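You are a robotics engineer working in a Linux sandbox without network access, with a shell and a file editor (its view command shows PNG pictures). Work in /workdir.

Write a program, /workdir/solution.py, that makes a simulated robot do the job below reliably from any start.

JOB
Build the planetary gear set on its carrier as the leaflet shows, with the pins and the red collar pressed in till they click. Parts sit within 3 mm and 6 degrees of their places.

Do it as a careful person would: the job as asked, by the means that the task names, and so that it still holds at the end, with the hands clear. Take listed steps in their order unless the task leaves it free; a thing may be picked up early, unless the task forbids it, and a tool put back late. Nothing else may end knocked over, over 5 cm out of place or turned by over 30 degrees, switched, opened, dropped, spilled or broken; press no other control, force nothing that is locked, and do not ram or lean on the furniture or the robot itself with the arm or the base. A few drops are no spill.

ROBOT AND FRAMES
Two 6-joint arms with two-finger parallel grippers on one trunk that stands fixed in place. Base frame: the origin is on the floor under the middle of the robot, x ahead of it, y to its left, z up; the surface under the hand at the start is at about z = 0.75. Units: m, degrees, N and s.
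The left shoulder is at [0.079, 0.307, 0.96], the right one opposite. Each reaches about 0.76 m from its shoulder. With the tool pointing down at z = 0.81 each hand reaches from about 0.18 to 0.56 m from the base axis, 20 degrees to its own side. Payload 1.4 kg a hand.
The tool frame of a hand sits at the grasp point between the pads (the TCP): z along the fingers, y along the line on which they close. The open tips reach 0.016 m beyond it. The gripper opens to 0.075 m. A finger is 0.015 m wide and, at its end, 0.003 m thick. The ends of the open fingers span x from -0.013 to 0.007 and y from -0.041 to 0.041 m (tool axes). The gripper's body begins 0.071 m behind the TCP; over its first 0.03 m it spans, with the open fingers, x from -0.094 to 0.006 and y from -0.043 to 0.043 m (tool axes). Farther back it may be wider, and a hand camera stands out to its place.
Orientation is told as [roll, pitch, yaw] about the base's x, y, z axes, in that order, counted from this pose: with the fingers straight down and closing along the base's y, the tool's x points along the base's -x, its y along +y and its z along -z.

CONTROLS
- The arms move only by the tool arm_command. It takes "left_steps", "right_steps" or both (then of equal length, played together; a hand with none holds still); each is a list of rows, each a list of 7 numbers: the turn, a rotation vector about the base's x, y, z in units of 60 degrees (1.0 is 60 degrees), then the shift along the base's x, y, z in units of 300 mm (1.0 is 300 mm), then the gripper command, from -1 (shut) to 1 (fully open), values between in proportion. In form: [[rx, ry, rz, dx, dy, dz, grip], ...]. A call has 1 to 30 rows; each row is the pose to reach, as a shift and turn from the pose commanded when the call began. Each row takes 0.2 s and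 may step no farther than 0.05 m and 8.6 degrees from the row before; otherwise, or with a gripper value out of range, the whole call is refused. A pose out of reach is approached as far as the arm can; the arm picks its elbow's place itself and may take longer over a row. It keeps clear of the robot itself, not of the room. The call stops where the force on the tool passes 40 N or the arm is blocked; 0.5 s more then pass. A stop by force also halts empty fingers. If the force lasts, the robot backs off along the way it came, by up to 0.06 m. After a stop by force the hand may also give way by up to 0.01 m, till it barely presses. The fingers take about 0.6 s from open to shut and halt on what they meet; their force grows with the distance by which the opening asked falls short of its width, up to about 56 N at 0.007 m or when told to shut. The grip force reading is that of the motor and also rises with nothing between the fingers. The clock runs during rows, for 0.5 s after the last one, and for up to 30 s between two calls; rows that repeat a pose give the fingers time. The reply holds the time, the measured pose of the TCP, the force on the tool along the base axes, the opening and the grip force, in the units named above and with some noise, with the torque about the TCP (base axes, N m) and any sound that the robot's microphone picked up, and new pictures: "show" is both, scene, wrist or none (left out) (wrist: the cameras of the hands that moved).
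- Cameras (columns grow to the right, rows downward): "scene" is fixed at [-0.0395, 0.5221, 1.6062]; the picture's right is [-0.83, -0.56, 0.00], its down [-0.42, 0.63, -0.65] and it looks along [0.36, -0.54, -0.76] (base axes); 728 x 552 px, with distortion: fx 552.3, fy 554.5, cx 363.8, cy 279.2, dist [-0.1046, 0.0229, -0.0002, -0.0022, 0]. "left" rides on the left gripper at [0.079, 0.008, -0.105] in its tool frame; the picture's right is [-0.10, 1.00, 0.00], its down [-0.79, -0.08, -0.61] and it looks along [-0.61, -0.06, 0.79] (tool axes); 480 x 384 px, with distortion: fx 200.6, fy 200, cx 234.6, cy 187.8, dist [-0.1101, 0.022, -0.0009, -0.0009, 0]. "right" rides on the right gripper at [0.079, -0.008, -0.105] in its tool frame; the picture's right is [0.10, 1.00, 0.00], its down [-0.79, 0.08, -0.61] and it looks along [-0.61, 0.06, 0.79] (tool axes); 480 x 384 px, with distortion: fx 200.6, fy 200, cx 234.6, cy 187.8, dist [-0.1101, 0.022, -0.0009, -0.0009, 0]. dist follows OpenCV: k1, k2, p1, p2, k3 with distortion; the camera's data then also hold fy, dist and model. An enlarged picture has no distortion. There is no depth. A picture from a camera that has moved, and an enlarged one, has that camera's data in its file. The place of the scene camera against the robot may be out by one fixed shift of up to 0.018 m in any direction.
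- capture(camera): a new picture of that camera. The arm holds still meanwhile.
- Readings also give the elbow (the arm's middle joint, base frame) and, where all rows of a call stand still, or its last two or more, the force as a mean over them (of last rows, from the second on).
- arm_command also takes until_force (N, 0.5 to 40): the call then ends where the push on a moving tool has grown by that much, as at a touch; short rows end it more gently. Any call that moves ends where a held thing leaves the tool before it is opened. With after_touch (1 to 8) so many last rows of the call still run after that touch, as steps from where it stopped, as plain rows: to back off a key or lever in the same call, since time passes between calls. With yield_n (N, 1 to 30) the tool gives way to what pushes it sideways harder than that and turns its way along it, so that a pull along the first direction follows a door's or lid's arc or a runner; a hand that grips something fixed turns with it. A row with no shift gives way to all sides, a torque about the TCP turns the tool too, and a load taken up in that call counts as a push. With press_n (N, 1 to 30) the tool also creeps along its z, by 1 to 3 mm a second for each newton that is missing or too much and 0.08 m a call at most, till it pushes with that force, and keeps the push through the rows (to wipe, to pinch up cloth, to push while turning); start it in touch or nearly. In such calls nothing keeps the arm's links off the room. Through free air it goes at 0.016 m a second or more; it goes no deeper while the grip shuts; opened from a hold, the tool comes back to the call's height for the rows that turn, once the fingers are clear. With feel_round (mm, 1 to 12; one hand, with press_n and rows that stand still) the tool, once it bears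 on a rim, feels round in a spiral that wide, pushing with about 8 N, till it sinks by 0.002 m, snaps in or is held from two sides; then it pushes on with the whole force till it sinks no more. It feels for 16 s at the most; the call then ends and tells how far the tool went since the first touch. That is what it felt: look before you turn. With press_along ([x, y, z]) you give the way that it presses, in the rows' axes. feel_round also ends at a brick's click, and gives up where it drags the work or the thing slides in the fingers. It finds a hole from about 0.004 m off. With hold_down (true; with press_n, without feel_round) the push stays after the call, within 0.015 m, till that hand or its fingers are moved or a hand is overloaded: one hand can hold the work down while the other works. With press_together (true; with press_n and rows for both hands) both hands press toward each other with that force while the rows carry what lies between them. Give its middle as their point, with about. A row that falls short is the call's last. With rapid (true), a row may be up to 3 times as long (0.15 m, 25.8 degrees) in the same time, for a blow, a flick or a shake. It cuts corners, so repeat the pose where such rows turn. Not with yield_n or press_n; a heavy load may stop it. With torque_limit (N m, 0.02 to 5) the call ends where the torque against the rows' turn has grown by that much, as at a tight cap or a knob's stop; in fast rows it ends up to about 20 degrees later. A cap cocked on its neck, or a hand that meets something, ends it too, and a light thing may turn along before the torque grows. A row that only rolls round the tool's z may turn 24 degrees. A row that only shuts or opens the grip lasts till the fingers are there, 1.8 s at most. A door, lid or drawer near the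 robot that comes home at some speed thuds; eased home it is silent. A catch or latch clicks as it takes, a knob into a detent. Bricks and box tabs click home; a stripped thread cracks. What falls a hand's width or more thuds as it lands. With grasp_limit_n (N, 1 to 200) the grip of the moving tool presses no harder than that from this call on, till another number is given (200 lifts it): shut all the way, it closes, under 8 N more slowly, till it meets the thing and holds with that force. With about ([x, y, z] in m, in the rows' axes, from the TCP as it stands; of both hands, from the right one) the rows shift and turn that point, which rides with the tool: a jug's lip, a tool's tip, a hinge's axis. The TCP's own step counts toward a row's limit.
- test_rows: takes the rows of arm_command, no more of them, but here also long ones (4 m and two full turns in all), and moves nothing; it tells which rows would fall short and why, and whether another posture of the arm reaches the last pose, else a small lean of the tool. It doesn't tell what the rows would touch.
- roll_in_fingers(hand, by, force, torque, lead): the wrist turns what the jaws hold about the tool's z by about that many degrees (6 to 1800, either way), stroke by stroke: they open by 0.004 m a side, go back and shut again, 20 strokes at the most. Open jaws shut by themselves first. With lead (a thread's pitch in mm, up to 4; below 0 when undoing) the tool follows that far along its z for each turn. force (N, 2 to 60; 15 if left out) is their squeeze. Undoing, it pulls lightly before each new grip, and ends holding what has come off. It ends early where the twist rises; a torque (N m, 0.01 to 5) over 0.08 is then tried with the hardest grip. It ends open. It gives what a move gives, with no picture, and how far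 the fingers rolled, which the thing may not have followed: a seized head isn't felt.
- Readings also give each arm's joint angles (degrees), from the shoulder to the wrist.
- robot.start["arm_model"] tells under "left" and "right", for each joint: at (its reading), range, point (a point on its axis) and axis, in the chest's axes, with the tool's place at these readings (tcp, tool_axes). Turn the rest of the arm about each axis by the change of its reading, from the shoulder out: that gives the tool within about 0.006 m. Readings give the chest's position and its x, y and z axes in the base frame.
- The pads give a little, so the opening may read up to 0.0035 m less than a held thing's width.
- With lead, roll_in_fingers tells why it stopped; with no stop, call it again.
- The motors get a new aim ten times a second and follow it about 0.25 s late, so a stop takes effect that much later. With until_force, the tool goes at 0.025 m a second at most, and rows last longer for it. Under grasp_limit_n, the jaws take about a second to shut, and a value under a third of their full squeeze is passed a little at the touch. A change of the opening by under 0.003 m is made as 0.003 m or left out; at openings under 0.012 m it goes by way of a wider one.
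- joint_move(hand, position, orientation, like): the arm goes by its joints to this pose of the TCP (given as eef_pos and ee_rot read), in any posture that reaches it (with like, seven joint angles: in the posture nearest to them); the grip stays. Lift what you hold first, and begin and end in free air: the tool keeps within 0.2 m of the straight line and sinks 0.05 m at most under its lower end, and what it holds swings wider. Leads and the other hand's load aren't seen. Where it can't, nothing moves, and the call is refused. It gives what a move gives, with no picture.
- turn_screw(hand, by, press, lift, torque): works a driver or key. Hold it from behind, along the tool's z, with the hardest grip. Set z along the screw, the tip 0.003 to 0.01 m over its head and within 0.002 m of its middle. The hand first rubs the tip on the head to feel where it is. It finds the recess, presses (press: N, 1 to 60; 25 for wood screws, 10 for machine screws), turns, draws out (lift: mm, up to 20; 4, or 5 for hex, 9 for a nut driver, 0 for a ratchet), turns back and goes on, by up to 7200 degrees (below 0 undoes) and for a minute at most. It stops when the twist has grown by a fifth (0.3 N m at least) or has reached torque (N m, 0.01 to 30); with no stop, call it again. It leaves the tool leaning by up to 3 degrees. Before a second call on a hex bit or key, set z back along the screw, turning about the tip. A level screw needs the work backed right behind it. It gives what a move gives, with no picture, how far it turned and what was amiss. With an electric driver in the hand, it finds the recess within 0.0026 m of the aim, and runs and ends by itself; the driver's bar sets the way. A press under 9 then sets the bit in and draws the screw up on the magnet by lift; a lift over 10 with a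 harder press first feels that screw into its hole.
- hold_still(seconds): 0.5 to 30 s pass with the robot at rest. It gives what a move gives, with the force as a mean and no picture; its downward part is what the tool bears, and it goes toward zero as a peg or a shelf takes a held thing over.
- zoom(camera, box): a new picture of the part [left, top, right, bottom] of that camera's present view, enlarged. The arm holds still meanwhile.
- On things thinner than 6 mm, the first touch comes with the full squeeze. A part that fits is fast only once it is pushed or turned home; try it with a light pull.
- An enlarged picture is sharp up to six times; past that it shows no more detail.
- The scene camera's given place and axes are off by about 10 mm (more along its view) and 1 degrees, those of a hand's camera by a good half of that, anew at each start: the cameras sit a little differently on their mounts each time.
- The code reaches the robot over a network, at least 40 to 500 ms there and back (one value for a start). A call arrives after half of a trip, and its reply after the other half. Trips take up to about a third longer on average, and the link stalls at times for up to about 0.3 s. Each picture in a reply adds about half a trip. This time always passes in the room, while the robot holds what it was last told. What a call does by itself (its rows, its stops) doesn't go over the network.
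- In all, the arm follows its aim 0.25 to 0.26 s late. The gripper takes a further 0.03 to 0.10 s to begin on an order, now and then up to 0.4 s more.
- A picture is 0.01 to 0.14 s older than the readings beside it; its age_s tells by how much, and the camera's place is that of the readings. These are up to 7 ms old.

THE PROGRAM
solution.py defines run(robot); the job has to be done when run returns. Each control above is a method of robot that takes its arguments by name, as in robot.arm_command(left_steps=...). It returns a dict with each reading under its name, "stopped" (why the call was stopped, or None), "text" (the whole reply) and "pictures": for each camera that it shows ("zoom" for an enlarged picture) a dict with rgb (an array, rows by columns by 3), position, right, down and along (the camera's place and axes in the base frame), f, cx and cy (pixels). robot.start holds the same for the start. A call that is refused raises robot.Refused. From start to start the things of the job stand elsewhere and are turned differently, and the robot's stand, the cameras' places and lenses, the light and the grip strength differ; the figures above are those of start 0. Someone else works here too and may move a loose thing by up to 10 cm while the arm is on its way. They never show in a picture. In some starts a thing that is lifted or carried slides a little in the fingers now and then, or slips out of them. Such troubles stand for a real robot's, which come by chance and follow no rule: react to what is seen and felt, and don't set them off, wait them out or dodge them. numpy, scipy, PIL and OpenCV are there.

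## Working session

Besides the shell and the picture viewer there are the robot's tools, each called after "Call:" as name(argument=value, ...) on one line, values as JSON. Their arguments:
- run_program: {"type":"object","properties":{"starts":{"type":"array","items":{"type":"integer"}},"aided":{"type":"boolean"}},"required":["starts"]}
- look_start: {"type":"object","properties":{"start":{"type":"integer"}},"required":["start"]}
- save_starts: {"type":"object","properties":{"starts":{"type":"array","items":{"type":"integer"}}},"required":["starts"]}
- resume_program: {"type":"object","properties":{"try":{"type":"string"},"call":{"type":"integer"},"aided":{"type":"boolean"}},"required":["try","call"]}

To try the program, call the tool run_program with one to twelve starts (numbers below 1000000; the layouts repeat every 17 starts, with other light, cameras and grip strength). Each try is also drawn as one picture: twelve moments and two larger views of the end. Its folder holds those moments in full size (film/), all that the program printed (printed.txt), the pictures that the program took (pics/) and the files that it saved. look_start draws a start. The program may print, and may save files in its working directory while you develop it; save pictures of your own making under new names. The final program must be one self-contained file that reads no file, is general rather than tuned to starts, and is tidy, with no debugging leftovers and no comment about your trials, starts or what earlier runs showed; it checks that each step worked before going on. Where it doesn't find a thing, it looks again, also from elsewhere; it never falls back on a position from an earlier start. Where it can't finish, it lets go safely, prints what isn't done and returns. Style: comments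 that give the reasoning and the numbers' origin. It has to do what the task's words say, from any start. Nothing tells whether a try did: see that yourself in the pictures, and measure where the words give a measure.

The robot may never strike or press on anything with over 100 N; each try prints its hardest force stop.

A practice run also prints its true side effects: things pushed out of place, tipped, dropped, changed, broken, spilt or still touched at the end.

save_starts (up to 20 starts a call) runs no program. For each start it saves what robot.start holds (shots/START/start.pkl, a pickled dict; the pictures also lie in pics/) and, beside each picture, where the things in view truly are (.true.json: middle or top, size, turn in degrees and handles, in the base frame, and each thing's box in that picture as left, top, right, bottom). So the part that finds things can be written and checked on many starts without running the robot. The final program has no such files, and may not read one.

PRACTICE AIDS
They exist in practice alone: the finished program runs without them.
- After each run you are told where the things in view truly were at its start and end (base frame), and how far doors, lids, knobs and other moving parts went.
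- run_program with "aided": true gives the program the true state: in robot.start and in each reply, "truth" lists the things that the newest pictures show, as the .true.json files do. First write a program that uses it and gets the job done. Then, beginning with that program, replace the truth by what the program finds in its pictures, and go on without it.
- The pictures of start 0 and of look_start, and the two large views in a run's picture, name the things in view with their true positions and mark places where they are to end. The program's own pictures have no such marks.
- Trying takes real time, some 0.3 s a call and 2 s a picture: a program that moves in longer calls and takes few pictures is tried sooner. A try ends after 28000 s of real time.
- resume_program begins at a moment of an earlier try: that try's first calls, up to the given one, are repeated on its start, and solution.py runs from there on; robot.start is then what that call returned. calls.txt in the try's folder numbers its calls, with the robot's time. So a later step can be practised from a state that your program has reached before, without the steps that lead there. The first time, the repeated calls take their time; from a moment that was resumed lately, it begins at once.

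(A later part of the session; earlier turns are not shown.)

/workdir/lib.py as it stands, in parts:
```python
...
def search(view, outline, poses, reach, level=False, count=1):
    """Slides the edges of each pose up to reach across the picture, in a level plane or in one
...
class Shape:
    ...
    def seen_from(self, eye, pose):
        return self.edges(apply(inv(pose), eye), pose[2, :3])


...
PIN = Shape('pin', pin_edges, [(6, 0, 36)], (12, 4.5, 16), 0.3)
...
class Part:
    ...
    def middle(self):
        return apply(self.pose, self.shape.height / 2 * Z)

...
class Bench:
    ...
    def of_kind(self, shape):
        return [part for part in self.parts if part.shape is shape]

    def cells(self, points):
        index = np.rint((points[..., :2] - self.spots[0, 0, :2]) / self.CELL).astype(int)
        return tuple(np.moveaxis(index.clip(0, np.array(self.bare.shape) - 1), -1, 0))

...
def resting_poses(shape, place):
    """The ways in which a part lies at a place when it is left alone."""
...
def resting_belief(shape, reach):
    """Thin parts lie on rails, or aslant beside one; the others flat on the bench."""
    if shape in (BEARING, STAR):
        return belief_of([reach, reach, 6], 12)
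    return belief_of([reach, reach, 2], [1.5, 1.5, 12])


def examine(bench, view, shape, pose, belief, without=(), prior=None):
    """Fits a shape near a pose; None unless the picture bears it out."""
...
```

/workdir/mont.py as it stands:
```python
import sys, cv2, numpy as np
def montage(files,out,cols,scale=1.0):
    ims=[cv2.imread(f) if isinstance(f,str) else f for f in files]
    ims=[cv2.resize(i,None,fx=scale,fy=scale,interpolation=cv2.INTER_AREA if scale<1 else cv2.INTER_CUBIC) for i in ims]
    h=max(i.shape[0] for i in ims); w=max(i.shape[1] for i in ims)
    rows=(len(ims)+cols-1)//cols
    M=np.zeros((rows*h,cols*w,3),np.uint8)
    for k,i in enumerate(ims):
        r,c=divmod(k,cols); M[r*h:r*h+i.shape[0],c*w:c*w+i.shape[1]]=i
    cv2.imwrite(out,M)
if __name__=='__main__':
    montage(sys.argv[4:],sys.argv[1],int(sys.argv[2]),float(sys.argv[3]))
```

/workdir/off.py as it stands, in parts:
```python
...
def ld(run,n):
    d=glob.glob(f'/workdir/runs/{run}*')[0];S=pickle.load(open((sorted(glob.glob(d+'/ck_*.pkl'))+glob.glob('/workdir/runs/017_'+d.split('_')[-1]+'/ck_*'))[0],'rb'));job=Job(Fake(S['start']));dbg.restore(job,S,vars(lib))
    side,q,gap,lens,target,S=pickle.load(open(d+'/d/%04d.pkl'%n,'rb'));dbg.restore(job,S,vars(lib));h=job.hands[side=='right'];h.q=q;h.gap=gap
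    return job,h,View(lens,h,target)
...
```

```bash
cd /workdir && cat src/m9_job.py; cat dbg.py build.py ed.py lg mv.py off.py
```

```text
# ----------------------------------------------------------------------- job

# The leaflet's steps. For each kind of part: its places on the carrier, and three heights of its
# lower face above the disc: in its seat, where it first meets its guide, and from where it slides
# home by itself (None for the parts that are pressed in).
Step = namedtuple('Step', 'shape places seat entry slides')
CENTRE = np.zeros((1, 3))
STEPS = [Step(PIN, HOLES, -8, 0, None), Step(BEARING, CENTRE, 0, 35, 16),
         Step(SUN, CENTRE, 4, 35, 23), Step(PINION, HOLES, 0, 28, 16),
         Step(RING, CENTRE, 0, 20, 15), Step(STAR, CENTRE, 21, 28, 25),
         Step(COLLAR, CENTRE, 26, 35, None)]
OFFSETS = (0, 75, -40, 35)                  # each sweep of the bench looks from other places


class Job:
    def __init__(self, robot):
        self.bench = Bench()
        self.hands = [Handler(robot, side, self.bench) for side in ('left', 'right')]
        self.setbacks = (Trouble, robot.Refused)
        self.carrier = None
        self.phase = 0.0                    # the centre gear's turn, at a full circle to a tooth
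        self.missed = []                    # places at which a part was looked for in vain
        self.sweeps = 0

    def seated(self, shape):
        return [part for part in self.bench.of_kind(shape) if part.seat is not None]

    def use(self, hand):
        """Gets the other hand out of this one's way."""
        for other in self.hands:
            if other is not hand:
                other.park()
        return hand

    def open_seats(self, step):
        taken = [place_of(part.seat) for part in self.seated(step.shape)]
        return [shift(place + step.seat * Z) for place in step.places
                if all(norm((place - other)[:2]) > 10 for other in taken)]

    def on_carrier(self, step):
        """Goals in all the seats that are open to a part; a gear's teeth have to mesh."""
        shape = step.shape
        count = shape.teeth[0] if shape.teeth else 4 if shape is STAR else 24
        yaws = np.arange(count) * 2 * np.pi / count
        if shape in (PINION, RING):
            # On each line of centres a tooth faces a gap, and all tooth counts divide by four.
            yaws = yaws + (np.pi * (shape is PINION) - self.phase) / count
        goals = self.carrier.pose @ np.vstack([seat @ spin(2, yaws) for seat in self.open_seats(step)])
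        return lambda hand, in_hand: (goals, 0)

    def on_bench(self, part):
        """Goals on bare mat near the carrier, where a part can be taken anew."""
        bench = self.bench
        spots = bench.spots[::10, ::10].reshape(-1, 3)
        taken = bench.relief([part], 0)(bench.spots) < -1
        room = ndimage.distance_transform_edt(~taken)[bench.cells(spots)] * bench.CELL
        cost = norm(spots - place_of(self.carrier.pose)) / 80
        cost += (part.shape.radius + 45 - room).clip(0) / 5
        best = np.argsort(cost)[:60]
        which, yaw = grid(best, np.arange(24) * 15 * DEG)

        def goals_for(hand, in_hand):
            ways = list(attitudes(part.shape, in_hand))
            goals = np.reshape([upright(spots[which], yaw) @ way for way in ways], (-1, 4, 4))
            # Upright is best. A lying part is stood up most easily with its top toward the arm.
            away = (goals[:, :3, 2] * unit(place_of(goals) - hand.chain.base)).sum(1)
            up = goals[:, 2, 2]
            return goals, np.tile(cost[which], len(ways)) + 20 * (1 - up) + 4 * away * (up < 0.5)
        return goals_for

    def reliefs(self, part):
        return [self.bench.relief([part], margin) for margin in (2, 6, 12)]

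    def choose(self, parts, goals_of):
        """The cost, grasp, hand and part by which a goal is most easily reached. A hand that has
        already looked at a part is given the edge."""
        options = []
        for part in parts:
            goals_for, reliefs = goals_of(part), self.reliefs(part)
            for hand in self.hands:
                cost, grasp = hand.plan(part, goals_for, reliefs)
                options.append((cost - 2 * (part.studied_by == hand.side), grasp, hand, part))
        dbg.log('options', np.array([o[0] for o in options]))  #D
        return min(options, key=lambda option: option[0], default=(np.inf, None, None, None))

    def sight(self, hand):
        """Takes a picture of the carrier and the held part. Gives the view and the carrier's pose
        as this hand sees it now, which takes out the play in its joints."""
        carrier = self.carrier
        view = hand.look(place_of(carrier.pose) + 15 * Z, 78)
        held = None  #D
        if hand.held:
            hand.measure(view)
            held = dbg.LAST  #D
        outline = self.bench.outline(view, CARRIER, [carrier])
        fit = refine(view, outline, carrier.pose, belief_of([2, 2, 1], [0.3, 0.3, 1]),
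                     reaches=(9, 6, 4, 3, 2, 2))
        dbg.show('sight', view, fit, held)  #D
        dbg.log('carrier', fit.support, len(fit.edges), dbg.d6(carrier.pose, fit.pose))  #D
        return view, fit.pose if fit.support > 0.4 else carrier.pose

    def height_seen(self, hand, seat):
        """How high the held part is above its seat; infinite if it is beside it."""
        miss = change(self.sight(hand)[1] @ seat, hand.held.pose)
        dbg.log('miss', miss[:3], miss[3:] / DEG, dbg.truth(hand.held.middle))  #D
        return miss[2] if norm(miss[:2]) < 7 else np.inf

    def press_in(self, hand, step, seat, goal):
        """Presses till the part clicks, which takes 10 to 20 N; beyond 25 N a part slides in the
        fingers. Gives the height above the seat at which it ends."""
        hand.clicked = False
        height = hand.sink(goal, step.entry - step.seat + np.arange(1, -10, -2))
        dbg.log('reached', height, 'entry', step.entry - step.seat)  #D
        for felt in (False, True):
            if felt:
                hand.feel_in(6)
                goal = shift((place_of(hand.tool()) - place_of(goal)) * [1, 1, 0]) @ goal
            for force in (8, 12, 16, 20, 23):
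                if not hand.clicked:
                    hand.push(goal, force)
                    dbg.log('push', force, dbg.d6(goal, hand.tool()), hand.force, hand.clicked)  #D
            hand.push(goal, 2)
            self.height_seen(hand, seat)  #D
            if hand.clicked:
                return 0
        return np.inf

    def slide_on(self, hand, step, seat, goal):
        """Lowers the part as far as the fingers have room, feeling round where it catches.
        Gives the height above the seat at which it ends."""
        entry, slides = step.entry - step.seat, step.slides - step.seat
        above = self.bench.relief([hand.held], 0)
        crowding = -above(apply(goal, hand_hull(hand.gap + 6, hand.mount()))).min()
        lowest = np.clip(crowding, -2, slides - 4)
        height = hand.sink(goal, np.linspace(entry + 1, lowest, int((entry - lowest) / 3) + 2))
        dbg.log('reached', height, 'entry', entry, 'lowest', lowest)  #D
        height = self.height_seen(hand, seat)
        for _ in range(3):
            if height < max(lowest, 0) + 3:
                break
            hand.feel_in(5)
            before, height = height, self.height_seen(hand, seat)
            if height > before - 2:
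                break
        return height

    def insert(self, hand, step):
        part, entry = hand.held, step.entry - step.seat
        # What the camera judges worst is the held part's distance, so later tries vary that.
        for offset in (0, 2, -2):
            seat = inv(self.carrier.pose) @ hand.carry(
                self.on_carrier(step), self.reliefs(part), entry + 21)
            dbg.log('INSERT', part.shape.name, seat[:3, 3])  #D
            aside = shift(offset * heading(yaw_of(hand.tool())))
            for heights in ([18, 15, 12], [9, 7, 5], [3]):
                goal = aside @ self.sight(hand)[1] @ seat @ inv(hand.in_hand)
                hand.sink(goal, entry + np.array(heights))
            height = (self.slide_on if step.slides else self.press_in)(hand, step, seat, goal)
            if height < (step.slides or step.entry) - step.seat:
                hand.let_go(8)
                part.pose = self.carrier.pose @ seat
                # Let go above its seat, it has to be seen there; else it only must not be seen
                # to have come up again.
                if not step.slides or not self.look_into(hand, step, part, [seat]):
                    if height > 2:
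                        raise Missing('the %s is not in its seat' % part.shape.name, part)
                    part.seat = seat
                if part.seat is None:
                    raise Trouble('the %s is stuck above its seat' % part.shape.name)
                return
            hand.go(shift((entry + 15) * Z) @ goal)
        raise Trouble('the %s does not go in' % part.shape.name)

    def look_into(self, hand, step, part, seats, needed=0.0):
        """Looks, from up to three sides, for a part in or above one of these seats, and notes where
        it is. Tells whether it was found, with at least the support needed."""
        belief, found = belief_of([0.6, 0.6, 3], [2, 2, 8]), False
        for choice in range(3):
            hand.face(place_of(self.carrier.pose), 200, choice, ASLANT)
            view, carrier = self.sight(hand)
            fits = []
            for seat in seats:
                for height in np.arange(0, step.entry - step.seat + 2, 2.5):
                    fit = examine(self.bench, view, part.shape, carrier @ shift(height * Z) @ seat,
                                  belief, [part])
                    if fit and fit.support > needed:
                        fit.seat = seat if change(carrier @ seat, fit.pose)[2] < 3 else None
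                        fits.append(fit)
            dbg.log('SEATED', unit(view.eye - place_of(carrier))[2], np.array([[f.share * 10, change(carrier @ seats[0], f.pose)[2]] for f in fits[:6]]), dbg.truth(place_of(carrier @ seats[0]) + part.shape.height / 2 * Z))  #D
            if fits:
                fit = max(fits, key=lambda fit: fit.share - 0.1 * (fit.seat is None))
                dbg.show('seat', view, fit)  #D
                found, part.seat = True, fit.seat
                part.pose = self.carrier.pose @ (inv(carrier) @ fit.pose if fit.seat is None
                                                 else fit.seat)
            if part.seat is not None:
                break
        return found

    def read_phase(self, hand):
        """Looks from above at how the meshed gears stand."""
        if hand.face(place_of(self.carrier.pose), 200):
            view, carrier = self.sight(hand)
            total = 0
            for part in self.seated(SUN) + self.seated(PINION):
                clarity, pose = self.bench.teeth(view, part.shape, carrier @ part.seat, [part])
                turn = part.shape.teeth[0] * yaw_of(inv(carrier) @ pose)
                total += clarity ** 2 * np.exp(1j * (turn if part.shape is SUN else np.pi - turn))
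                dbg.log('phase', clarity, wrap(turn if part.shape is SUN else np.pi - turn) / DEG)  #D
            self.phase = np.angle(total)

    def advance(self, step):
        """Takes the next move toward getting one more part of this step in its place: straight
        there if that is easy enough, else to a spot from which it will be."""
        loose = [part for part in self.bench.of_kind(step.shape) if part.seat is None]
        if not loose:
            return self.hunt(step)
        loose = [part for part in loose if part.studied_by or part.doubts] or loose
        cost, grasp, hand, part = self.choose(
            [part for part in loose if part.stands], lambda part: self.on_carrier(step))
        direct = part is not None and cost < 45 + 25 * part.moves
        if not direct:
            cost, grasp, hand, part = self.choose(loose, self.on_bench)
        if cost == np.inf:
            raise Missing('no hand reaches the %s' % step.shape.name, part)
        self.use(hand)
        if part.studied_by != hand.side:
            return hand.study(part)
        hand.grip(grasp.opening)
        if not hand.reaches(grasp.pose(part)):
            dbg.log('barred', hand.side, cost, dbg.tp(grasp.pose(part)), grasp.skew)  #D
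            return part.barred.append(grasp.pose(part))
        hand.pick(part, grasp)
        if not direct:
            return hand.set_down(self.on_bench(part), self.reliefs(part))
        self.insert(hand, step)
        if step.shape in (SUN, PINION):
            self.read_phase(hand)

    def hunt(self, step, place=None):
        """Looks for a missing part: round its last place, all over the bench, and in its seats."""
        bench, shape = self.bench, step.shape
        known = len(bench.of_kind(shape))
        # What has twice looked like a part from afar and not from near is passed over at first.
        shunned = [spot for spot in self.missed if (norm(self.missed - spot) < 10).sum() > 1]

        def found(views, shunned):
            for poses_at in (resting_poses, standing_poses, poses_on_disc):
                discover(bench, shape, views, 170, poses_at, shunned)
                if len(bench.of_kind(shape)) > known:
                    dbg.log('FOUND', shape.name, bench.parts[-1].middle, dbg.truth(bench.parts[-1].middle))  #D
                    return True

        if place is not None:
            offsets = [0 * X, 0 * X, *110 * heading(np.arange(5) * 0.4 * np.pi)]
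            for k, offset in enumerate(offsets):
                spot = place_of(on_bench(place + offset, height=10))
                hand = self.use(min(self.hands, key=lambda hand: norm(hand.chain.base - spot)))
                view = hand.inspect(spot, 130, 290, k == 1)
                if view: dbg.show('hunt', view)  #D
                if view and found([view], shunned):
                    return
        self.sweeps += 1
        offset = OFFSETS[self.sweeps % len(OFFSETS)]
        views = [view for hand in self.hands for view in sweep(self.use(hand), offset)]
        if found(views, shunned):
            return
        part = Part(shape, np.eye(4))
        if self.look_into(self.use(self.hands[0]), step, part, self.open_seats(step), 0.6):
            bench.parts.append(part)
        elif not found(views, ()):
            raise Trouble('a %s cannot be found' % shape.name)

    def back_off(self):
        for hand in self.hands:
            if hand.tool()[2, 3] < TABLE + 110:
                hand.lead = np.zeros(6)
                hand.rise(25)

    def clear_hands(self):
        """After a setback: backs off, and puts down whatever is still held."""
        self.back_off()
        for hand in self.hands:
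            if hand.held:
                hand.set_down(self.on_bench(hand.held), self.reliefs(hand.held))

    def prepare(self):
        for offset in OFFSETS:
            try:
                self.carrier = survey(self.hands, self.bench, offset)
                return
            except self.setbacks as setback:
                dbg.log('TROUBLE', setback.args[0])  #D
                reason = setback
                self.back_off()
        raise reason

    def work_through(self, step):
        """Does one step of the leaflet. Every move begins with a look, so after a setback it simply
        goes on from what is then seen."""
        count, setbacks, upset, lost = len(step.places), 0, False, None
        for _ in range(60 + 30 * count):    # a part takes two to six moves when all goes well
            try:
                if upset:
                    self.clear_hands()
                    upset = False
                elif lost:
                    part, lost = lost, None
                    self.hunt(step, part.middle)
                elif len(self.seated(step.shape)) < count:
                    self.advance(step)
                else:
                    return
            except self.setbacks as setback:
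                dbg.log('TROUBLE', setback.args[0])  #D
                setbacks, upset = setbacks + 1, True
                if isinstance(setback, Missing):
                    lost = setback.args[1]
                    self.bench.parts.remove(lost)
                    self.missed.append(lost.middle)
                if setbacks > 5 + 3 * count:
                    raise
        raise Trouble('the %s cannot be brought to its seat' % step.shape.name)

    def finish(self):
        """Gets both hands empty and clear, and tells what is left undone."""
        for hand in self.hands:
            with suppress(*self.setbacks):
                if hand.held:
                    self.clear_hands()
            with suppress(*self.setbacks):
                if hand.held:               # lowers it where it is till it bears on something
                    hand.sink(hand.tool(), np.arange(-4, -200, -4))
                    hand.let_go(16)
            with suppress(*self.setbacks):
                hand.park()
        left = ['%s (%d)' % (step.shape.name, len(self.open_seats(step)))
                for step in STEPS if self.open_seats(step)]
        print('Not in place: ' + ', '.join(left) if left else 'The gear set is built.')


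def run(robot):
    robot = dbg.Proxy(robot)  #D
    job = Job(robot)
    dbg.begin(robot, job)  #D
    try:
        job.prepare()
        dbg.surveyed()  #D
        for step in STEPS:
            if dbg.skip(step.shape.name): continue  #D
            job.work_through(step)
    except job.setbacks as setback:
        print('Stopped:', setback.args[0])
    except Exception: dbg.log(dbg.traceback.format_exc()); print('CRASH')  #D
    job.finish()
import pickle,numpy as np,cv2,time,glob,os,re,traceback
G={};P=None;LAST=None
def fmt(a):
    if isinstance(a,np.ndarray): return '['+' '.join('%.1f'%x for x in a.ravel())+']'
    if isinstance(a,(float,np.floating)): return '%.2f'%a
    return str(a)
def log(*a):
    with open('log.txt','a') as f: f.write('%4d '%(P.n if P else 0)+' '.join(map(fmt,a))+'\n')
def d6(A,B):
    c=G['change'](A,B);c[3:]*=57.3;return c
def tp(T):
    return np.r_[T[:3,3],np.degrees(np.arctan2(-T[0,1],T[1,1])),np.degrees(np.arcsin(-T[2,0])),np.degrees(np.arcsin(T[2,1]))]
class Proxy:
    def __init__(s,robot): s.r=robot;s.n=0;s.start=robot.start;s.Refused=robot.Refused;s.last=robot.start;s.truth=None;s.ln=None
    def __getattr__(s,name):
        f=getattr(s.r,name)
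        def call(**k):
            s.n+=1;r=f(**k)
            if 'time_s' in r: s.last=r;s.ln=s.n
            if r.get('truth'): s.truth=r['truth']
            if r.get('stopped'): log('STOPPED',re.sub(r'stopped in row|; the commanded.*','',r['stopped']))
            for l in r.get('text','').split('\n'):
                if re.search('sound|click|thud|heard|left the|short|slip',l,re.I): log('TEXT',l[:200])
            return r
        return call
def truth(near,r=30):
    if not P.truth: return ''
    t=min(P.truth,key=lambda t:np.linalg.norm(np.array(t['centre'])*1000-near))
    return '%s %s yaw %s tilt %s'%(t['name'],fmt(np.array(t['centre'])*1000),t.get('yaw'),t.get('tilt'))
def show(tag,view,*fits):
    s=1.5;im=cv2.resize(view.lens['rgb'][...,::-1],None,fx=s,fy=s,interpolation=cv2.INTER_CUBIC)
    for f in fits:
        if f is None or not len(f.edges): continue
        for a,u in zip(f.agree,(view.pixels(G['apply'](f.pose,f.edges[:,:3]))+.5)*s-.5):
            if abs(u).max()<1e4: cv2.circle(im,(int(u[0]*16),int(u[1]*16)),17,(0,255,0) if a>.3 else (0,0,255),-1,cv2.LINE_AA,4)
    if not os.path.exists('maps.pkl') and JOB[0].carrier: pickle.dump(state(JOB[0]),open('maps.pkl','wb'))
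    cv2.putText(im,'%d %s'%(P.n,tag),(4,22),0,.8,(0,255,255),2);os.makedirs('d',exist_ok=True)
    cv2.imwrite('d/%04d_%s.jpg'%(P.n,tag.replace(' ','_')),im,[cv2.IMWRITE_JPEG_QUALITY,90])
    pickle.dump((view.hand.side,view.q,view.gap,view.lens,view.target,{**state(JOB[0],False),'truth':P.truth}),open('d/%04d.pkl'%P.n,'wb'))
JOB=[None]
HK=('errors','q','aim','lead','opening','gap','in_hand')
def state(job,maps=True):
    b=job.bench;parts=[{**vars(p),'shape':p.shape.name} for p in b.parts]
    return dict(parts=parts,maps={k:getattr(b,k) for k in('clutter','bare','paper','seen')} if maps else {},
        hands=[{**{k:np.copy(v) if isinstance(v,np.ndarray) else v for k,v in vars(h).items() if k not in('robot','chain','bench','lens','held')},'held':b.parts.index(h.held) if h.held in b.parts else None} for h in job.hands])
def restore(job,S,G):
    sh={v.name:v for v in G.values() if isinstance(v,G['Shape'])};b=job.bench;b.parts=[]
    for d in S['parts']:
        p=G['Part'](sh[d['shape']],d['pose']);vars(p).update({k:v for k,v in d.items() if k!='shape'});b.parts.append(p)
    vars(b).update(S['maps'])
    for h,d in zip(job.hands,S['hands']):
        vars(h).update(d);h.held=None if d['held'] is None else b.parts[d['held']]
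        if h.held is None: h.in_hand=np.eye(4)
    job.carrier=b.parts[0] if b.parts else None
def key(r): return '%.1f'%r['time_s']
def check(tag):
    if P.ln!=P.n or tag!='survey': return
    pickle.dump(dict(n=P.n,start=P.start,**state(JOB[0])),open('ck_%04d_t%s_%s.pkl'%(P.n,key(P.last),tag.replace(' ','_')),'wb'));log('CHECKPOINT',tag,key(P.last))
def begin(robot,job):
    global P
    P=robot;JOB[0]=job;pickle.dump(P.start,open('start.pkl','wb'))
def surveyed():
    job=JOB[0]
    log('found',[len(job.bench.of_kind(s)) for s in G['SET']],job.carrier.pose[:3,3])
    for h in job.hands: log(h.errors*np.r_[[57.3]*6,[1]*6,[57.3]*3,1,1,1])
    pickle.dump(dict(n=P.n,start=P.start,**state(job)),open('ck_survey.pkl','wb'))
def attach(g): G.update(g)
def rec(*a):
    with open('rec.pkl','ab') as f: pickle.dump((P.n,)+a,f)
def skip(name): return os.path.exists('/workdir/skip') and name in open('/workdir/skip').read().split(',')
import sys,glob,re
# python3 build.py [driver.py] [--final]
args=[a for a in sys.argv[1:] if not a.startswith('--')]
src=''.join(open(f).read() for f in sorted(glob.glob('/workdir/src/m*.py')))
clean=''.join(l for l in src.splitlines(True) if not l.rstrip().endswith('#D'))
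open('/workdir/lib.py','w').write(clean)
if '--final' in sys.argv: src=clean
else:
    src+='\n\nimport sys; sys.path.insert(0,"/workdir"); import dbg\n'
    for a in args: src+=open(a).read()
    src+='\ndbg.attach(globals())\n'
open('/workdir/solution.py','w').write(src)
compile(src,'solution.py','exec')
def sub(f,a,b):
    import glob
    f=glob.glob('/workdir/src/%s*'%f)[0];s=open(f).read();assert s.count(a)==1,(f,s.count(a),a);open(f,'w').write(s.replace(a,b))
def between(f,a,b,new):
    import glob
    f=glob.glob('/workdir/src/%s*'%f)[0];s=open(f).read();i=s.index(a);j=s.index(b,i+1) if b else len(s);open(f,'w').write(s[:i]+new+s[j:])
#!/bin/bash
# lg run [from] [to] [grep -v pattern]
awk -v a=${2:-0} -v b=${3:-99999} '{n=$1+0; if (n==0) n=last; last=n; if (n>=a && n<=b) print}' runs/$1*/log.txt | grep -v -E "${4:-^$}" | cut -c1-170
import sys,glob,os,cv2
from mont import montage
# mv.py run from to [cols] [scale] [tag]
r,a,b=sys.argv[1],int(sys.argv[2]),int(sys.argv[3]);tag=sys.argv[6] if len(sys.argv)>6 else ''
F=[f for f in sorted(glob.glob(f'runs/{r}*/d/*{tag}*.jpg')) if a<=int(os.path.basename(f)[:4])<=b]
if os.path.exists('v/a.png'): os.remove('v/a.png')
montage(F,'v/a.png',min(len(F),int(sys.argv[4]) if len(sys.argv)>4 else 4),float(sys.argv[5]) if len(sys.argv)>5 else .55)
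# offline helpers
import pickle,glob,json,re,cv2,numpy as np
from lib import *
from mont import montage
np.set_printoptions(precision=2,suppress=True,linewidth=170)
class Fake:
    Refused=KeyError
    def __init__(s,start): s.start=start
def mkview(hands,d):
    h=hands[d[0]];h.q=d[1];h.gap=d[2];v=View(d[3],h,d[4] if len(d)>4 else None)
    if v.target is None:
        r=v.pose[:3,:3]@[(240-d[3]['cx'])/d[3]['f'],(192-d[3]['cy'])/d[3]['f'],1];v.target=v.eye+r*(760-v.eye[2])/r[2]
    return v
def load(f):
    D=pickle.load(open(f,'rb'));b=Bench();H={s:Worker(Fake(D['start']),s,b) for s in('left','right')}
    for s in H:
        if s in D: H[s].errors=np.r_[D[s]['errors'],0,0,0][:18]
    return D,b,H
NAMES={'pinion pin':PIN,'planet pinion':PINION,'centre gear':SUN,'ring gear':RING,'lock collar':COLLAR,'needle thrust bearing':BEARING,'star plate':STAR}
def truth(s):
    seen={}
    for f in sorted(glob.glob(f'/workdir/shots/{s%17}/**/*.true.json',recursive=True)):
        for t in json.load(open(f))['things']:
            if t['name'] in NAMES: seen[(t['name'],tuple(t['centre']))]=(NAMES[t['name']],np.array(t['centre'])*1000,t)
    L=list(seen.values());sp=[t for t in L if t[0] is STAR][0][1]
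    return L,np.array([sp[0]+155,sp[1]-36,782])
def draw(v,E=None,T=None,s=2,im=None,agree=None,col=(0,255,0)):
    if im is None: im=cv2.resize(v.lens['rgb'][...,::-1],None,fx=s,fy=s,interpolation=cv2.INTER_CUBIC)
    if E is not None:
      for i,u in enumerate((v.pixels(apply(T,E[:,:3]))+.5)*s-.5):
        if abs(u).max()<1e4: cv2.circle(im,(int(u[0]*16),int(u[1]*16)),18,col if agree is None or agree[i]>.3 else (0,0,255),-1,cv2.LINE_AA,4)
    return im
def drawfit(f,s=2,im=None): return draw(f.view,f.edges,f.pose,s,im,f.agree)
def fitdims(make,p0,free,items,its=4,doubt=(20,20,20,.2,.2,.2)):
    """items: [view,pose]; make(p)->edges(eye)"""
    p=np.array(p0,float)
    for it in range(its):
        H=1e-3*np.eye(len(free));g=0;fits=[]
        for item in items:
            v,T=item[:2];db=item[2] if len(item)>2 else doubt
            def ol(T,p=None):
                E=make(P if p is None else p)(apply(inv(T),v.eye));return E[~v.behind_fingers(apply(T,E[:,:3]))]
            P=p;f=refine(v,ol,T,db,prior=item[3] if len(item)>3 else None);item[1]=T=f.pose;fits.append(f);E=f.edges
            if len(E)<10: continue
            found,n,w=trace(v,E,T,3);X_=apply(T,E[:,:3]);u=v.pixels(X_);r=((found-u)*n).sum(1)
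            Jt=np.stack([((v.pixels(X_+.01*e)-u)*n).sum(1)/.01 for e in np.eye(3)],1);J=np.c_[Jt,np.cross(X_-place_of(T),Jt)];Jp=[]
            for k in free:
                E2=ol(T,p+1e-3*np.eye(len(p))[k]);j=norm(E[:,None,:3]-E2[None,:,:3]).argmin(1);d=((v.pixels(apply(T,E2[j,:3]))-u)*n).sum(1)/1e-3;Jp.append(np.where(abs(d)<100,d,0))
            Jp=np.array(Jp).T;W=w/(1+(r/1.5)**2);B=np.diag(1/np.array(db)**2)
            Jp=Jp-J@np.linalg.solve((J.T*W)@J+B,(J.T*W)@Jp);H=H+(Jp.T*W)@Jp;g=g+(Jp.T*W)@r
        p[free]+=np.linalg.solve(H,g)
    return p,np.sqrt(np.diag(np.linalg.inv(H))),fits
def cropfit(f,size=330,rad=None):
    u=f.view.pixels(apply(f.pose,f.edges[:,:3])) if len(f.edges) else np.array([[0,0],[480,384.]]);c=(u.max(0)+u.min(0))/2;w=(u.max(0)-u.min(0)).max()*.75+8;s=size/(2*w)
    im=cv2.warpAffine(f.view.lens['rgb'][...,::-1].copy(),np.array([[s,0,-(c[0]-w)*s],[0,s,-(c[1]-w)*s]]),(size,size),flags=cv2.INTER_CUBIC)
    if len(f.edges):
      for a,q in zip(f.agree,(u-c+w)*s): cv2.circle(im,(int(q[0]*16),int(q[1]*16)),16,(0,255,0) if a>.3 else (0,0,255),-1,cv2.LINE_AA,4)
    return im
def drawmap(b,s=.8):
    im=np.dstack([(b.clutter*255/290)*(b.clutter>22),b.bare*90+(b.clutter==TRAY)*60,((b.clutter>0)&(b.clutter<=22))*200]).astype(np.uint8)
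    im[b.clutter>22]+=np.array([0,0,60],np.uint8)
    for p in b.parts:
        for r in p.rims(): im[b.footprint(r)]={PIN:(255,255,255),PINION:(0,255,255),SUN:(255,255,0),RING:(255,0,255)}.get(p.shape,(160,160,160))
    return cv2.resize(im[100:500,80:700][::-1,::-1],None,fx=s,fy=s,interpolation=cv2.INTER_AREA)
import lib,dbg
def ld(run,n):
    d=glob.glob(f'/workdir/runs/{run}*')[0];S=pickle.load(open((sorted(glob.glob(d+'/ck_*.pkl'))+glob.glob('/workdir/runs/017_'+d.split('_')[-1]+'/ck_*'))[0],'rb'));job=Job(Fake(S['start']));dbg.restore(job,S,vars(lib))
    side,q,gap,lens,target,S=pickle.load(open(d+'/d/%04d.pkl'%n,'rb'));dbg.restore(job,S,vars(lib));h=job.hands[side=='right'];h.q=q;h.gap=gap
    return job,h,View(lens,h,target)
def nearest(job,p,shape=None): return min([x for x in job.bench.parts if shape in(None,x.shape)],key=lambda x:norm(x.middle-p))
def crop(v,p,r,size,*fits):
    c=v.pixels(p);w=r*v.lens['f']/apply(v.to_camera,p)[2];s=size/(2*w)
    im=cv2.warpAffine(v.lens['rgb'][...,::-1].copy(),np.array([[s,0,-(c[0]-w)*s],[0,s,-(c[1]-w)*s]]),(size,size),flags=cv2.INTER_CUBIC)
    for f in fits:
      if f is not None and len(f.edges):
        for a,q in zip(f.agree,(v.pixels(apply(f.pose,f.edges[:,:3]))-c+w)*s): cv2.circle(im,(int(q[0]*16),int(q[1]*16)),18,(0,255,0) if a>.3 else (0,0,255),-1,cv2.LINE_AA,4)
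    return im
def label(im,t): cv2.putText(im,t,(3,14),0,.5,(0,255,255));return im
```

```bash
cd /workdir && cp -r src src_bak3 && ./lg 029_start28 0 520 'sink|travel' | tail -60
```

```text
 316 lifted 34.60 [0.0 0.2 -1.4] [5.3 18.0 13.9]
 316 CARRY 18.69 [520.1 -120.2 770.9 -60.0 20.0 -0.0]
 318 held 1 0.91 [1.0 0.5 1.3 -0.0 0.1 -0.3] 34.60 pinion pin [529.0 -113.0 791.0] yaw -65.0 tilt 91
 330 touched -4.66
 333 options []
 333 options [47.3 9.7 54.7 58.2]
 335 spot pin [9.0 8.2] [-6.2 5.4 0.7 -0.4 0.7 0.4] [520.0 -120.0 756.0] pinion pin [528.0 -115.0 756.0] yaw -60.0 tilt 90
 335 socket 0.71 0.43
 335 options []
 335 options [39.8 7.5]
 337 PICK right pin [495.7 -125.5 765.0 30.6 49.0 0.0] 0.00
 339 spot pin [7.8] [0.1 -0.5 -0.6 0.3 -0.5 0.1] [513.9 -114.7 757.0] pinion pin [528.0 -115.0 756.0] yaw -60.0 tilt 90
 345 spot pin [8.5] [0.9 0.4 -1.0 0.1 -0.2 0.1] [514.0 -115.2 756.2] pinion pin [528.0 -115.0 756.0] yaw -60.0 tilt 90
 351 gripped 10.60 [-0.1 -1.2 0.2 0.3 -0.2 0.1]
 352 lifted 10.60 [-0.4 0.3 -0.5] [-19.6 -0.1 35.8]
 352 CARRY 7.94 [402.1 -147.6 790.0 -75.0 -39.8 0.1]
 355 held 1 0.86 [0.0 0.3 0.8 0.4 -0.6 0.1] 10.60 pinion pin [413.0 -140.0 796.0] yaw -86.0 tilt 2
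 364 touched 1.17
 367 options [0.8 0.4]
 369 spot pin [8.3 7.4] [0.2 3.3 0.4 -0.1 -0.1 0.1] [400.0 -140.0 768.0] pinion pin [411.0 -137.0 768.0] yaw -86.0 tilt 0
 369 socket 0.89 0.13
 369 options [0.7 -1.6]
 371 PICK right pin [396.1 -137.9 783.5 17.2 20.0 -0.2] 0.00
 373 spot pin [8.2] [-0.7 0.6 0.1 0.2 -0.1 0.0] [400.2 -136.6 768.4] pinion pin [411.0 -137.0 768.0] yaw -86.0 tilt 0
 379 spot pin [8.5] [-0.3 -0.0 -0.0 0.1 -0.2 -0.0] [399.5 -136.0 768.5] pinion pin [411.0 -137.0 768.0] yaw -86.0 tilt 0
 385 gripped 10.60 [-0.8 1.0 -0.9 0.1 -0.1 0.2]
 386 lifted 10.60 [-0.3 0.4 -1.0] [6.5 -0.1 31.9]
 386 CARRY 0.30 [477.5 -29.2 806.1 7.8 20.1 0.1]
 388 held 1 0.82 [0.1 -0.3 0.4 -0.0 -0.6 -0.0] 10.60 pinion pin [497.0 -35.0 820.0] yaw -96.0 tilt 0
 388 INSERT pin [35.0 0.0 -8.0]
 389 held 1 0.83 [0.0 -0.1 0.0 0.0 -0.5 -0.0] 10.60 pinion pin [497.0 -35.0 820.0] yaw -96.0 tilt 0
 389 carrier 0.93 253 [0.4 -0.8 -1.0 -0.1 0.1 0.6]
 393 held 1 0.85 [-0.0 0.1 -0.1 0.1 0.1 0.0] 10.60 pinion pin [496.0 -31.0 813.0] yaw -95.0 tilt 1
 393 carrier 0.94 255 [0.6 -0.5 -0.8 -0.0 0.1 0.6]
 397 held 1 0.87 [-0.0 0.1 -0.3 -0.0 0.8 0.0] 10.60 planet carrier [460.0 -30.0 786.0] yaw -89.0 tilt 0
 397 carrier 0.88 247 [0.3 -0.4 -0.7 -0.1 0.1 0.6]
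 403 reached 6.68 entry 8
 404 push 8 [-1.2 -0.8 1.8 -0.2 -0.3 0.2] [-1.0 -1.0 9.6] False
 405 TEXT heard: snap
 405 push 12 [-1.7 -1.3 -3.4 -0.4 -0.0 0.1] [-2.3 -1.3 12.9] True
 407 held 1 0.83 [0.0 0.0 0.5 0.3 -1.0 0.1] 10.60 pinion pin [495.0 -29.0 792.0] yaw -95.0 tilt 0
 407 carrier 0.90 246 [0.4 -0.9 -1.5 -0.1 0.3 0.9]
 407 miss [-0.9 -0.1 0.8] [0.1 -1.4 -0.0] pinion pin [495.0 -29.0 792.0] yaw -95.0 tilt 0
 410 options []
 410 options [54.7 58.1]
 413 spot pin [2.9 2.5] [-9.8 0.1 -0.7 0.0 -0.0 0.3] [474.1 36.5 756.2] pinion pin [459.0 5.0 792.0] yaw 21.0 tilt 1
 413 socket -0.66 0.08
 413 options []
 413 options [55.6 58.9]
 415 spot pin [3.4 4.2] [-3.8 -1.8 13.7 -0.6 -26.7 -1.9] [464.3 36.6 755.5] pinion pin [459.0 5.0 792.0] yaw 21.0 tilt 1
 415 socket 0.08 0.04
 415 options []
 415 options [22.1 22.1]
 417 spot pin [0.0 0.0] None [458.6 34.3 777.3] pinion pin [459.0 5.0 792.0] yaw 21.0 tilt 1
 417 TROUBLE the pin is not where it was
 494 FOUND pin [422.7 -94.6 756.1] pinion pin [425.0 -31.0 792.0] yaw 75.0 tilt 0
 494 options []
 494 options [58.0 54.9]
 496 spot pin [0.0 0.0] None [422.7 -94.6 756.1] pinion pin [425.0 -31.0 792.0] yaw 75.0 tilt 0
 496 TROUBLE the pin is not where it was
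```

View /workdir/start0/pics/000_scene.png

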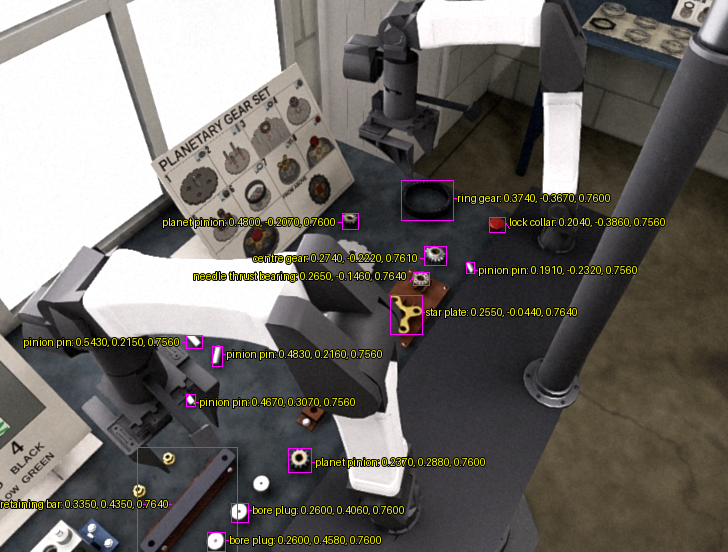

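```bash
cd /workdir && ./lg 029_start28 0 200 'sink|travel' | head -12; ./lg 029_start28 490 3000 'sink|travel|options' | grep -E 'FOUND|TROUBLE' | head -30; python3 mv.py 029_start28 410 600 4 0.4
```

```text
  97 found [1, 1, 1, 1, 4, 1, 4] [447.3 -28.6 782.0]
  97 [-0.3 -0.2 -0.3 4.7 -2.7 -2.4 3.6 -4.6 -5.3 -0.3 -2.2 6.8 -0.4 -0.7 -0.0 -0.2 -0.2 -0.4]
  97 [0.6 -0.2 -0.1 2.6 2.5 0.3 -3.6 4.6 -3.6 2.1 -0.8 -2.8 -0.1 0.0 0.0 -0.3 -0.1 -0.2]
  97 options []
  97 options [9.9 10.1 14.8 22.9 11.4 19.3 18.1 19.3]
  99 spot pin [9.2 8.4] [-1.8 -1.3 -1.1 0.2 1.1 0.1] [522.5 81.5 756.3] pinion pin [535.0 79.0 756.0] yaw 169.0 tilt 90
  99 socket 0.69 0.34
  99 options []
  99 options [8.0 9.9]
 101 PICK left pin [500.7 83.9 764.0 -10.8 46.0 0.0] 0.00
 103 spot pin [7.5] [0.3 -0.3 -0.4 -0.1 -0.4 -0.0] [520.7 80.1 755.5] pinion pin [535.0 79.0 756.0] yaw 169.0 tilt 90
 109 spot pin [8.1] [0.7 -0.1 -1.4 -0.0 -0.1 -0.0] [521.1 79.9 755.0] pinion pin [535.0 79.0 756.0] yaw 169.0 tilt 90
 494 FOUND pin [422.7 -94.6 756.1] pinion pin [425.0 -31.0 792.0] yaw 75.0 tilt 0
 496 TROUBLE the pin is not where it was
 568 FOUND pin [419.9 -94.1 755.8] pinion pin [425.0 -31.0 792.0] yaw 75.0 tilt 0
 574 TROUBLE the pin is not where it was
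 654 FOUND pin [435.6 90.1 754.8] pinion pin [449.0 89.0 756.0] yaw 58.0 tilt 90
 667 TROUBLE the pin is not where it was
 745 FOUND pin [436.3 90.1 754.7] pinion pin [449.0 89.0 756.0] yaw 58.0 tilt 90
 758 TROUBLE the pin is not where it was
 767 FOUND pin [474.1 37.0 756.1] pinion pin [459.0 5.0 792.0] yaw 21.0 tilt 1
 773 TROUBLE the pin is not where it was
 857 FOUND pin [437.2 92.5 755.2] pinion pin [449.0 89.0 756.0] yaw 58.0 tilt 90
 870 TROUBLE the pin is not where it was
 940 FOUND pin [469.3 38.6 756.1] pinion pin [459.0 5.0 792.0] yaw 21.0 tilt 1
 948 TROUBLE the pin is not where it was
1028 FOUND pin [435.7 90.0 754.7] pinion pin [449.0 89.0 756.0] yaw 58.0 tilt 90
1041 TROUBLE the pin is not where it was
1120 FOUND pin [436.4 90.2 754.6] pinion pin [449.0 89.0 756.0] yaw 58.0 tilt 90
1133 TROUBLE the pin is not where it was
1143 FOUND pin [473.2 36.9 755.9] pinion pin [459.0 5.0 792.0] yaw 21.0 tilt 1
1149 TROUBLE the pin is not where it was
1236 FOUND pin [437.2 92.5 755.3] pinion pin [449.0 89.0 756.0] yaw 58.0 tilt 90
1249 TROUBLE the pin is not where it was
1331 FOUND pin [435.0 91.6 755.7] pinion pin [449.0 89.0 756.0] yaw 58.0 tilt 90
1344 TROUBLE the pin is not where it was
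1422 FOUND pin [435.2 90.2 754.9] pinion pin [449.0 89.0 756.0] yaw 58.0 tilt 90
1435 TROUBLE the pin is not where it was
1444 FOUND pin [475.3 36.3 756.1] pinion pin [459.0 5.0 792.0] yaw 21.0 tilt 1
1451 TROUBLE the pin is not where it was
1531 FOUND pin [436.8 89.6 755.4] pinion pin [449.0 89.0 756.0] yaw 58.0 tilt 90
1544 TROUBLE the pin is not where it was
```

View /workdir/v/a.png

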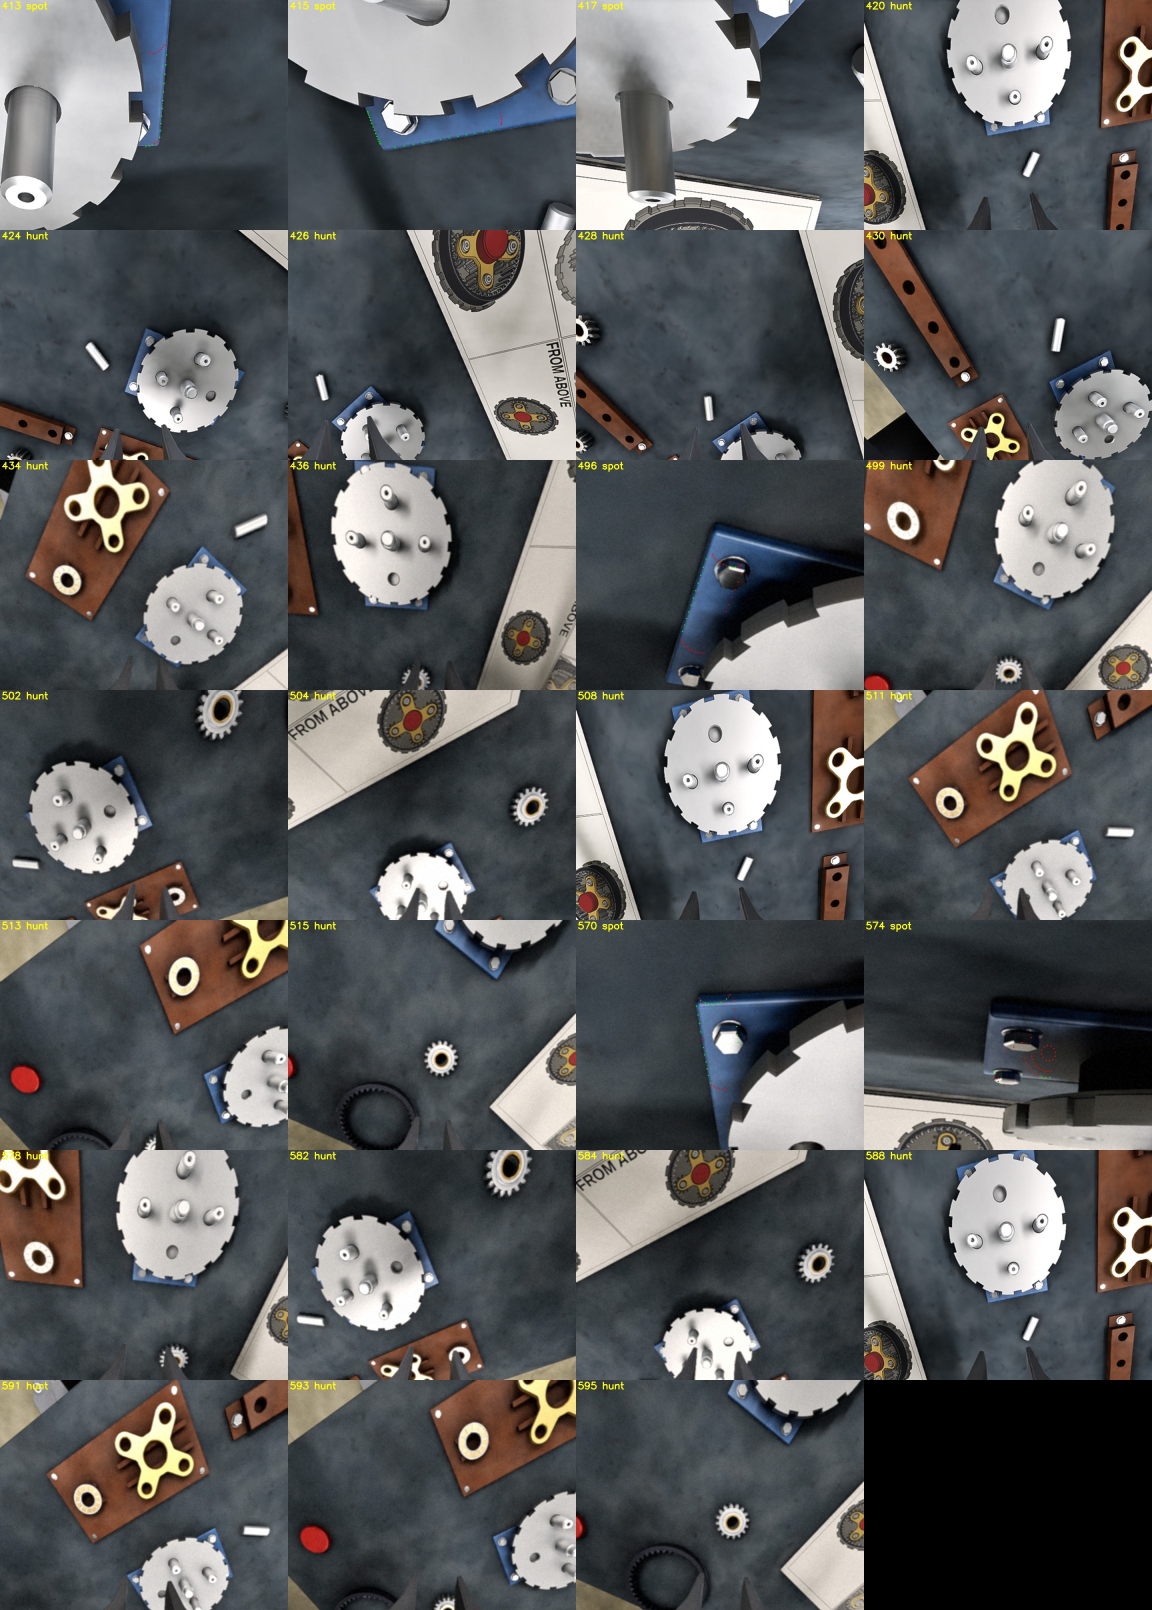

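```bash
cd /workdir && cat > o15.py <<'E'
from off import *
import sys
for n in map(int,sys.argv[2:]):
    job,h,v=ld(sys.argv[1],n);b=job.bench
    print(n,[(p.shape.name,p.middle.round()) for p in b.of_kind(PIN)])
    found=search(v,lambda T:PIN.seen_from(v.eye,T),resting_poses(PIN,v.target),170,level=True,count=6)
    for s,T in found:
        f=examine(b,v,PIN,T,resting_belief(PIN,5),b.parts)
        p=Part(PIN,T)
        print('  %.2f'%s,p.middle.round(),f and (round(f.support,2),round(f.share,2),Part(PIN,f.pose).middle.round()),b.clutter[b.cells(p.middle)])
E
python3 o15.py 029_start28 420 424 430 434; ./lg 029_start28 650 670 'travel'
```

```text
420 [('pin', array([412., -29., 792.])), ('pin', array([447.,   6., 792.])), ('pin', array([482., -29., 792.]))]
  0.92 [437.  90. 756.] (np.float64(0.94), np.float64(0.94), array([437.,  90., 755.])) 0.0
  0.67 [306. 119. 756.] None 22.0
  0.64 [424.  36. 756.] (np.float64(0.57), np.float64(0.57), array([426.,  36., 756.])) 0.0
  0.61 [308.   6. 756.] None 6.0
  0.61 [305.  31. 756.] None 6.0
  0.61 [314.  -9. 756.] None 6.0
424 [('pin', array([412., -29., 792.])), ('pin', array([447.,   6., 792.])), ('pin', array([482., -29., 792.]))]
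  0.92 [436.  92. 756.] (np.float64(0.98), np.float64(0.98), array([436.,  91., 755.])) 0.0
  0.68 [493. -43. 756.] (np.float64(0.52), np.float64(0.52), array([494., -44., 756.])) 0.0
  0.62 [312. 116. 756.] None 22.0
  0.61 [324.  55. 756.] (np.float64(0.71), np.float64(0.5), array([324.,  54., 756.])) 6.0
  0.56 [492.  -9. 756.] None 0.0
  0.56 [441.  12. 756.] (np.float64(0.63), np.float64(0.63), array([440.,  13., 757.])) 0.0
430 [('pin', array([412., -29., 792.])), ('pin', array([447.,   6., 792.])), ('pin', array([482., -29., 792.]))]
  0.92 [435.  92. 756.] (np.float64(0.98), np.float64(0.98), array([435.,  91., 755.])) 0.0
  0.75 [289. -13. 756.] None 6.0
  0.72 [457. -54. 756.] (np.float64(0.56), np.float64(0.56), array([457., -52., 756.])) 0.0
  0.64 [304.  30. 756.] None 6.0
  0.64 [311. 115. 756.] None 22.0
  0.62 [503. -68. 756.] None 0.0
434 [('pin', array([412., -29., 792.])), ('pin', array([447.,   6., 792.])), ('pin', array([482., -29., 792.]))]
  0.89 [438.  91. 756.] (np.float64(0.88), np.float64(0.88), array([437.,  91., 756.])) 0.0
  0.62 [266.  -7. 756.] None 6.0
  0.60 [315.  -9. 756.] None 6.0
  0.58 [471.  24. 756.] None 0.0
  0.57 [290.  27. 756.] None 6.0
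  0.57 [310.  10. 756.] None 6.0
 650 carrier 0.91 268 [-2.1 0.1 -1.6 0.0 0.2 1.0]
 650 SEATED 0.81 [] planet carrier [460.0 -30.0 786.0] yaw -89.0 tilt 0
 652 carrier 0.95 267 [3.0 -3.2 0.0 0.2 0.0 1.0]
 652 SEATED 0.82 [] planet carrier [460.0 -30.0 786.0] yaw -89.0 tilt 0
 654 carrier 0.97 278 [-1.5 -0.3 -1.0 -0.0 0.1 1.0]
 654 SEATED 0.71 [] planet carrier [460.0 -30.0 786.0] yaw -89.0 tilt 0
 654 FOUND pin [435.6 90.1 754.8] pinion pin [449.0 89.0 756.0] yaw 58.0 tilt 90
 654 options []
 654 options [13.7 22.9]
 656 spot pin [10.0 9.2] [2.3 -0.3 0.3 1.0 -0.6 0.1] [435.6 90.1 754.8] pinion pin [449.0 89.0 756.0] yaw 58.0 tilt 90
 656 socket -0.69 0.01
 656 options []
 656 options [11.2 22.6]
 658 PICK left pin [447.9 105.6 764.6 -122.2 40.0 -0.0] 0.00
 661 spot pin [6.8] [-2.1 3.3 0.4 -0.4 0.2 -0.1] [437.9 89.8 755.4] pinion pin [449.0 89.0 756.0] yaw 58.0 tilt 90
 662    sink 36.00 [-1.6 -1.1 -0.5 0.2 0.3 0.2] [0.5 -0.1 -0.1] 27.50
 663    sink 27 [-0.5 -1.1 2.6 0.2 0.1 0.1] [-1.2 0.7 0.2] 27.50
 664    sink 20 [1.0 0.4 2.3 0.0 -0.0 0.1] [-0.8 -0.1 0.7] 27.50
 665    sink 15 [0.7 0.4 0.5 0.0 -0.0 0.1] [0.4 0.1 0.9] 27.50
 666    sink 12 [0.7 0.4 0.5 0.0 -0.1 0.1] [-0.8 -0.2 -0.4] 27.50
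 667 spot pin [0.0] None [435.8 93.0 755.7] pinion pin [449.0 89.0 756.0] yaw 58.0 tilt 90
 667 TROUBLE the pin is not where it was
```

```bash
cd /workdir && ./lg 029_start28 0 420 'sink|travel|options' | grep -E 'FOUND|TROUBLE|PICK' | head -30; python3 mv.py 029_start28 655 668 3 0.55
```

```text
 101 PICK left pin [500.7 83.9 764.0 -10.8 46.0 0.0] 0.00
 138 PICK left pin [497.6 79.0 783.3 -22.3 25.0 0.5] 0.00
 180 PICK left pin [420.0 179.3 764.8 -63.6 46.0 0.0] 0.00
 216 PICK left pin [496.6 79.7 783.3 -22.3 24.9 0.4] 0.00
 258 PICK left pin [446.3 107.8 764.9 -122.3 40.0 0.0] 0.00
 266 TROUBLE the pin is not where it was
 269 FOUND pin [436.0 91.3 755.2] pinion pin [449.0 89.0 756.0] yaw 58.0 tilt 90
 273 PICK left pin [445.6 108.3 765.4 -122.5 40.0 0.0] 0.00
 281 TROUBLE the pin is not where it was
 290 FOUND pin [474.1 36.5 756.2] pinion pin [459.0 5.0 792.0] yaw 20.0 tilt 1
 300 PICK right pin [539.9 -80.4 766.2 30.3 25.0 0.0] 0.00
 337 PICK right pin [495.7 -125.5 765.0 30.6 49.0 0.0] 0.00
 371 PICK right pin [396.1 -137.9 783.5 17.2 20.0 -0.2] 0.00
 417 TROUBLE the pin is not where it was
```

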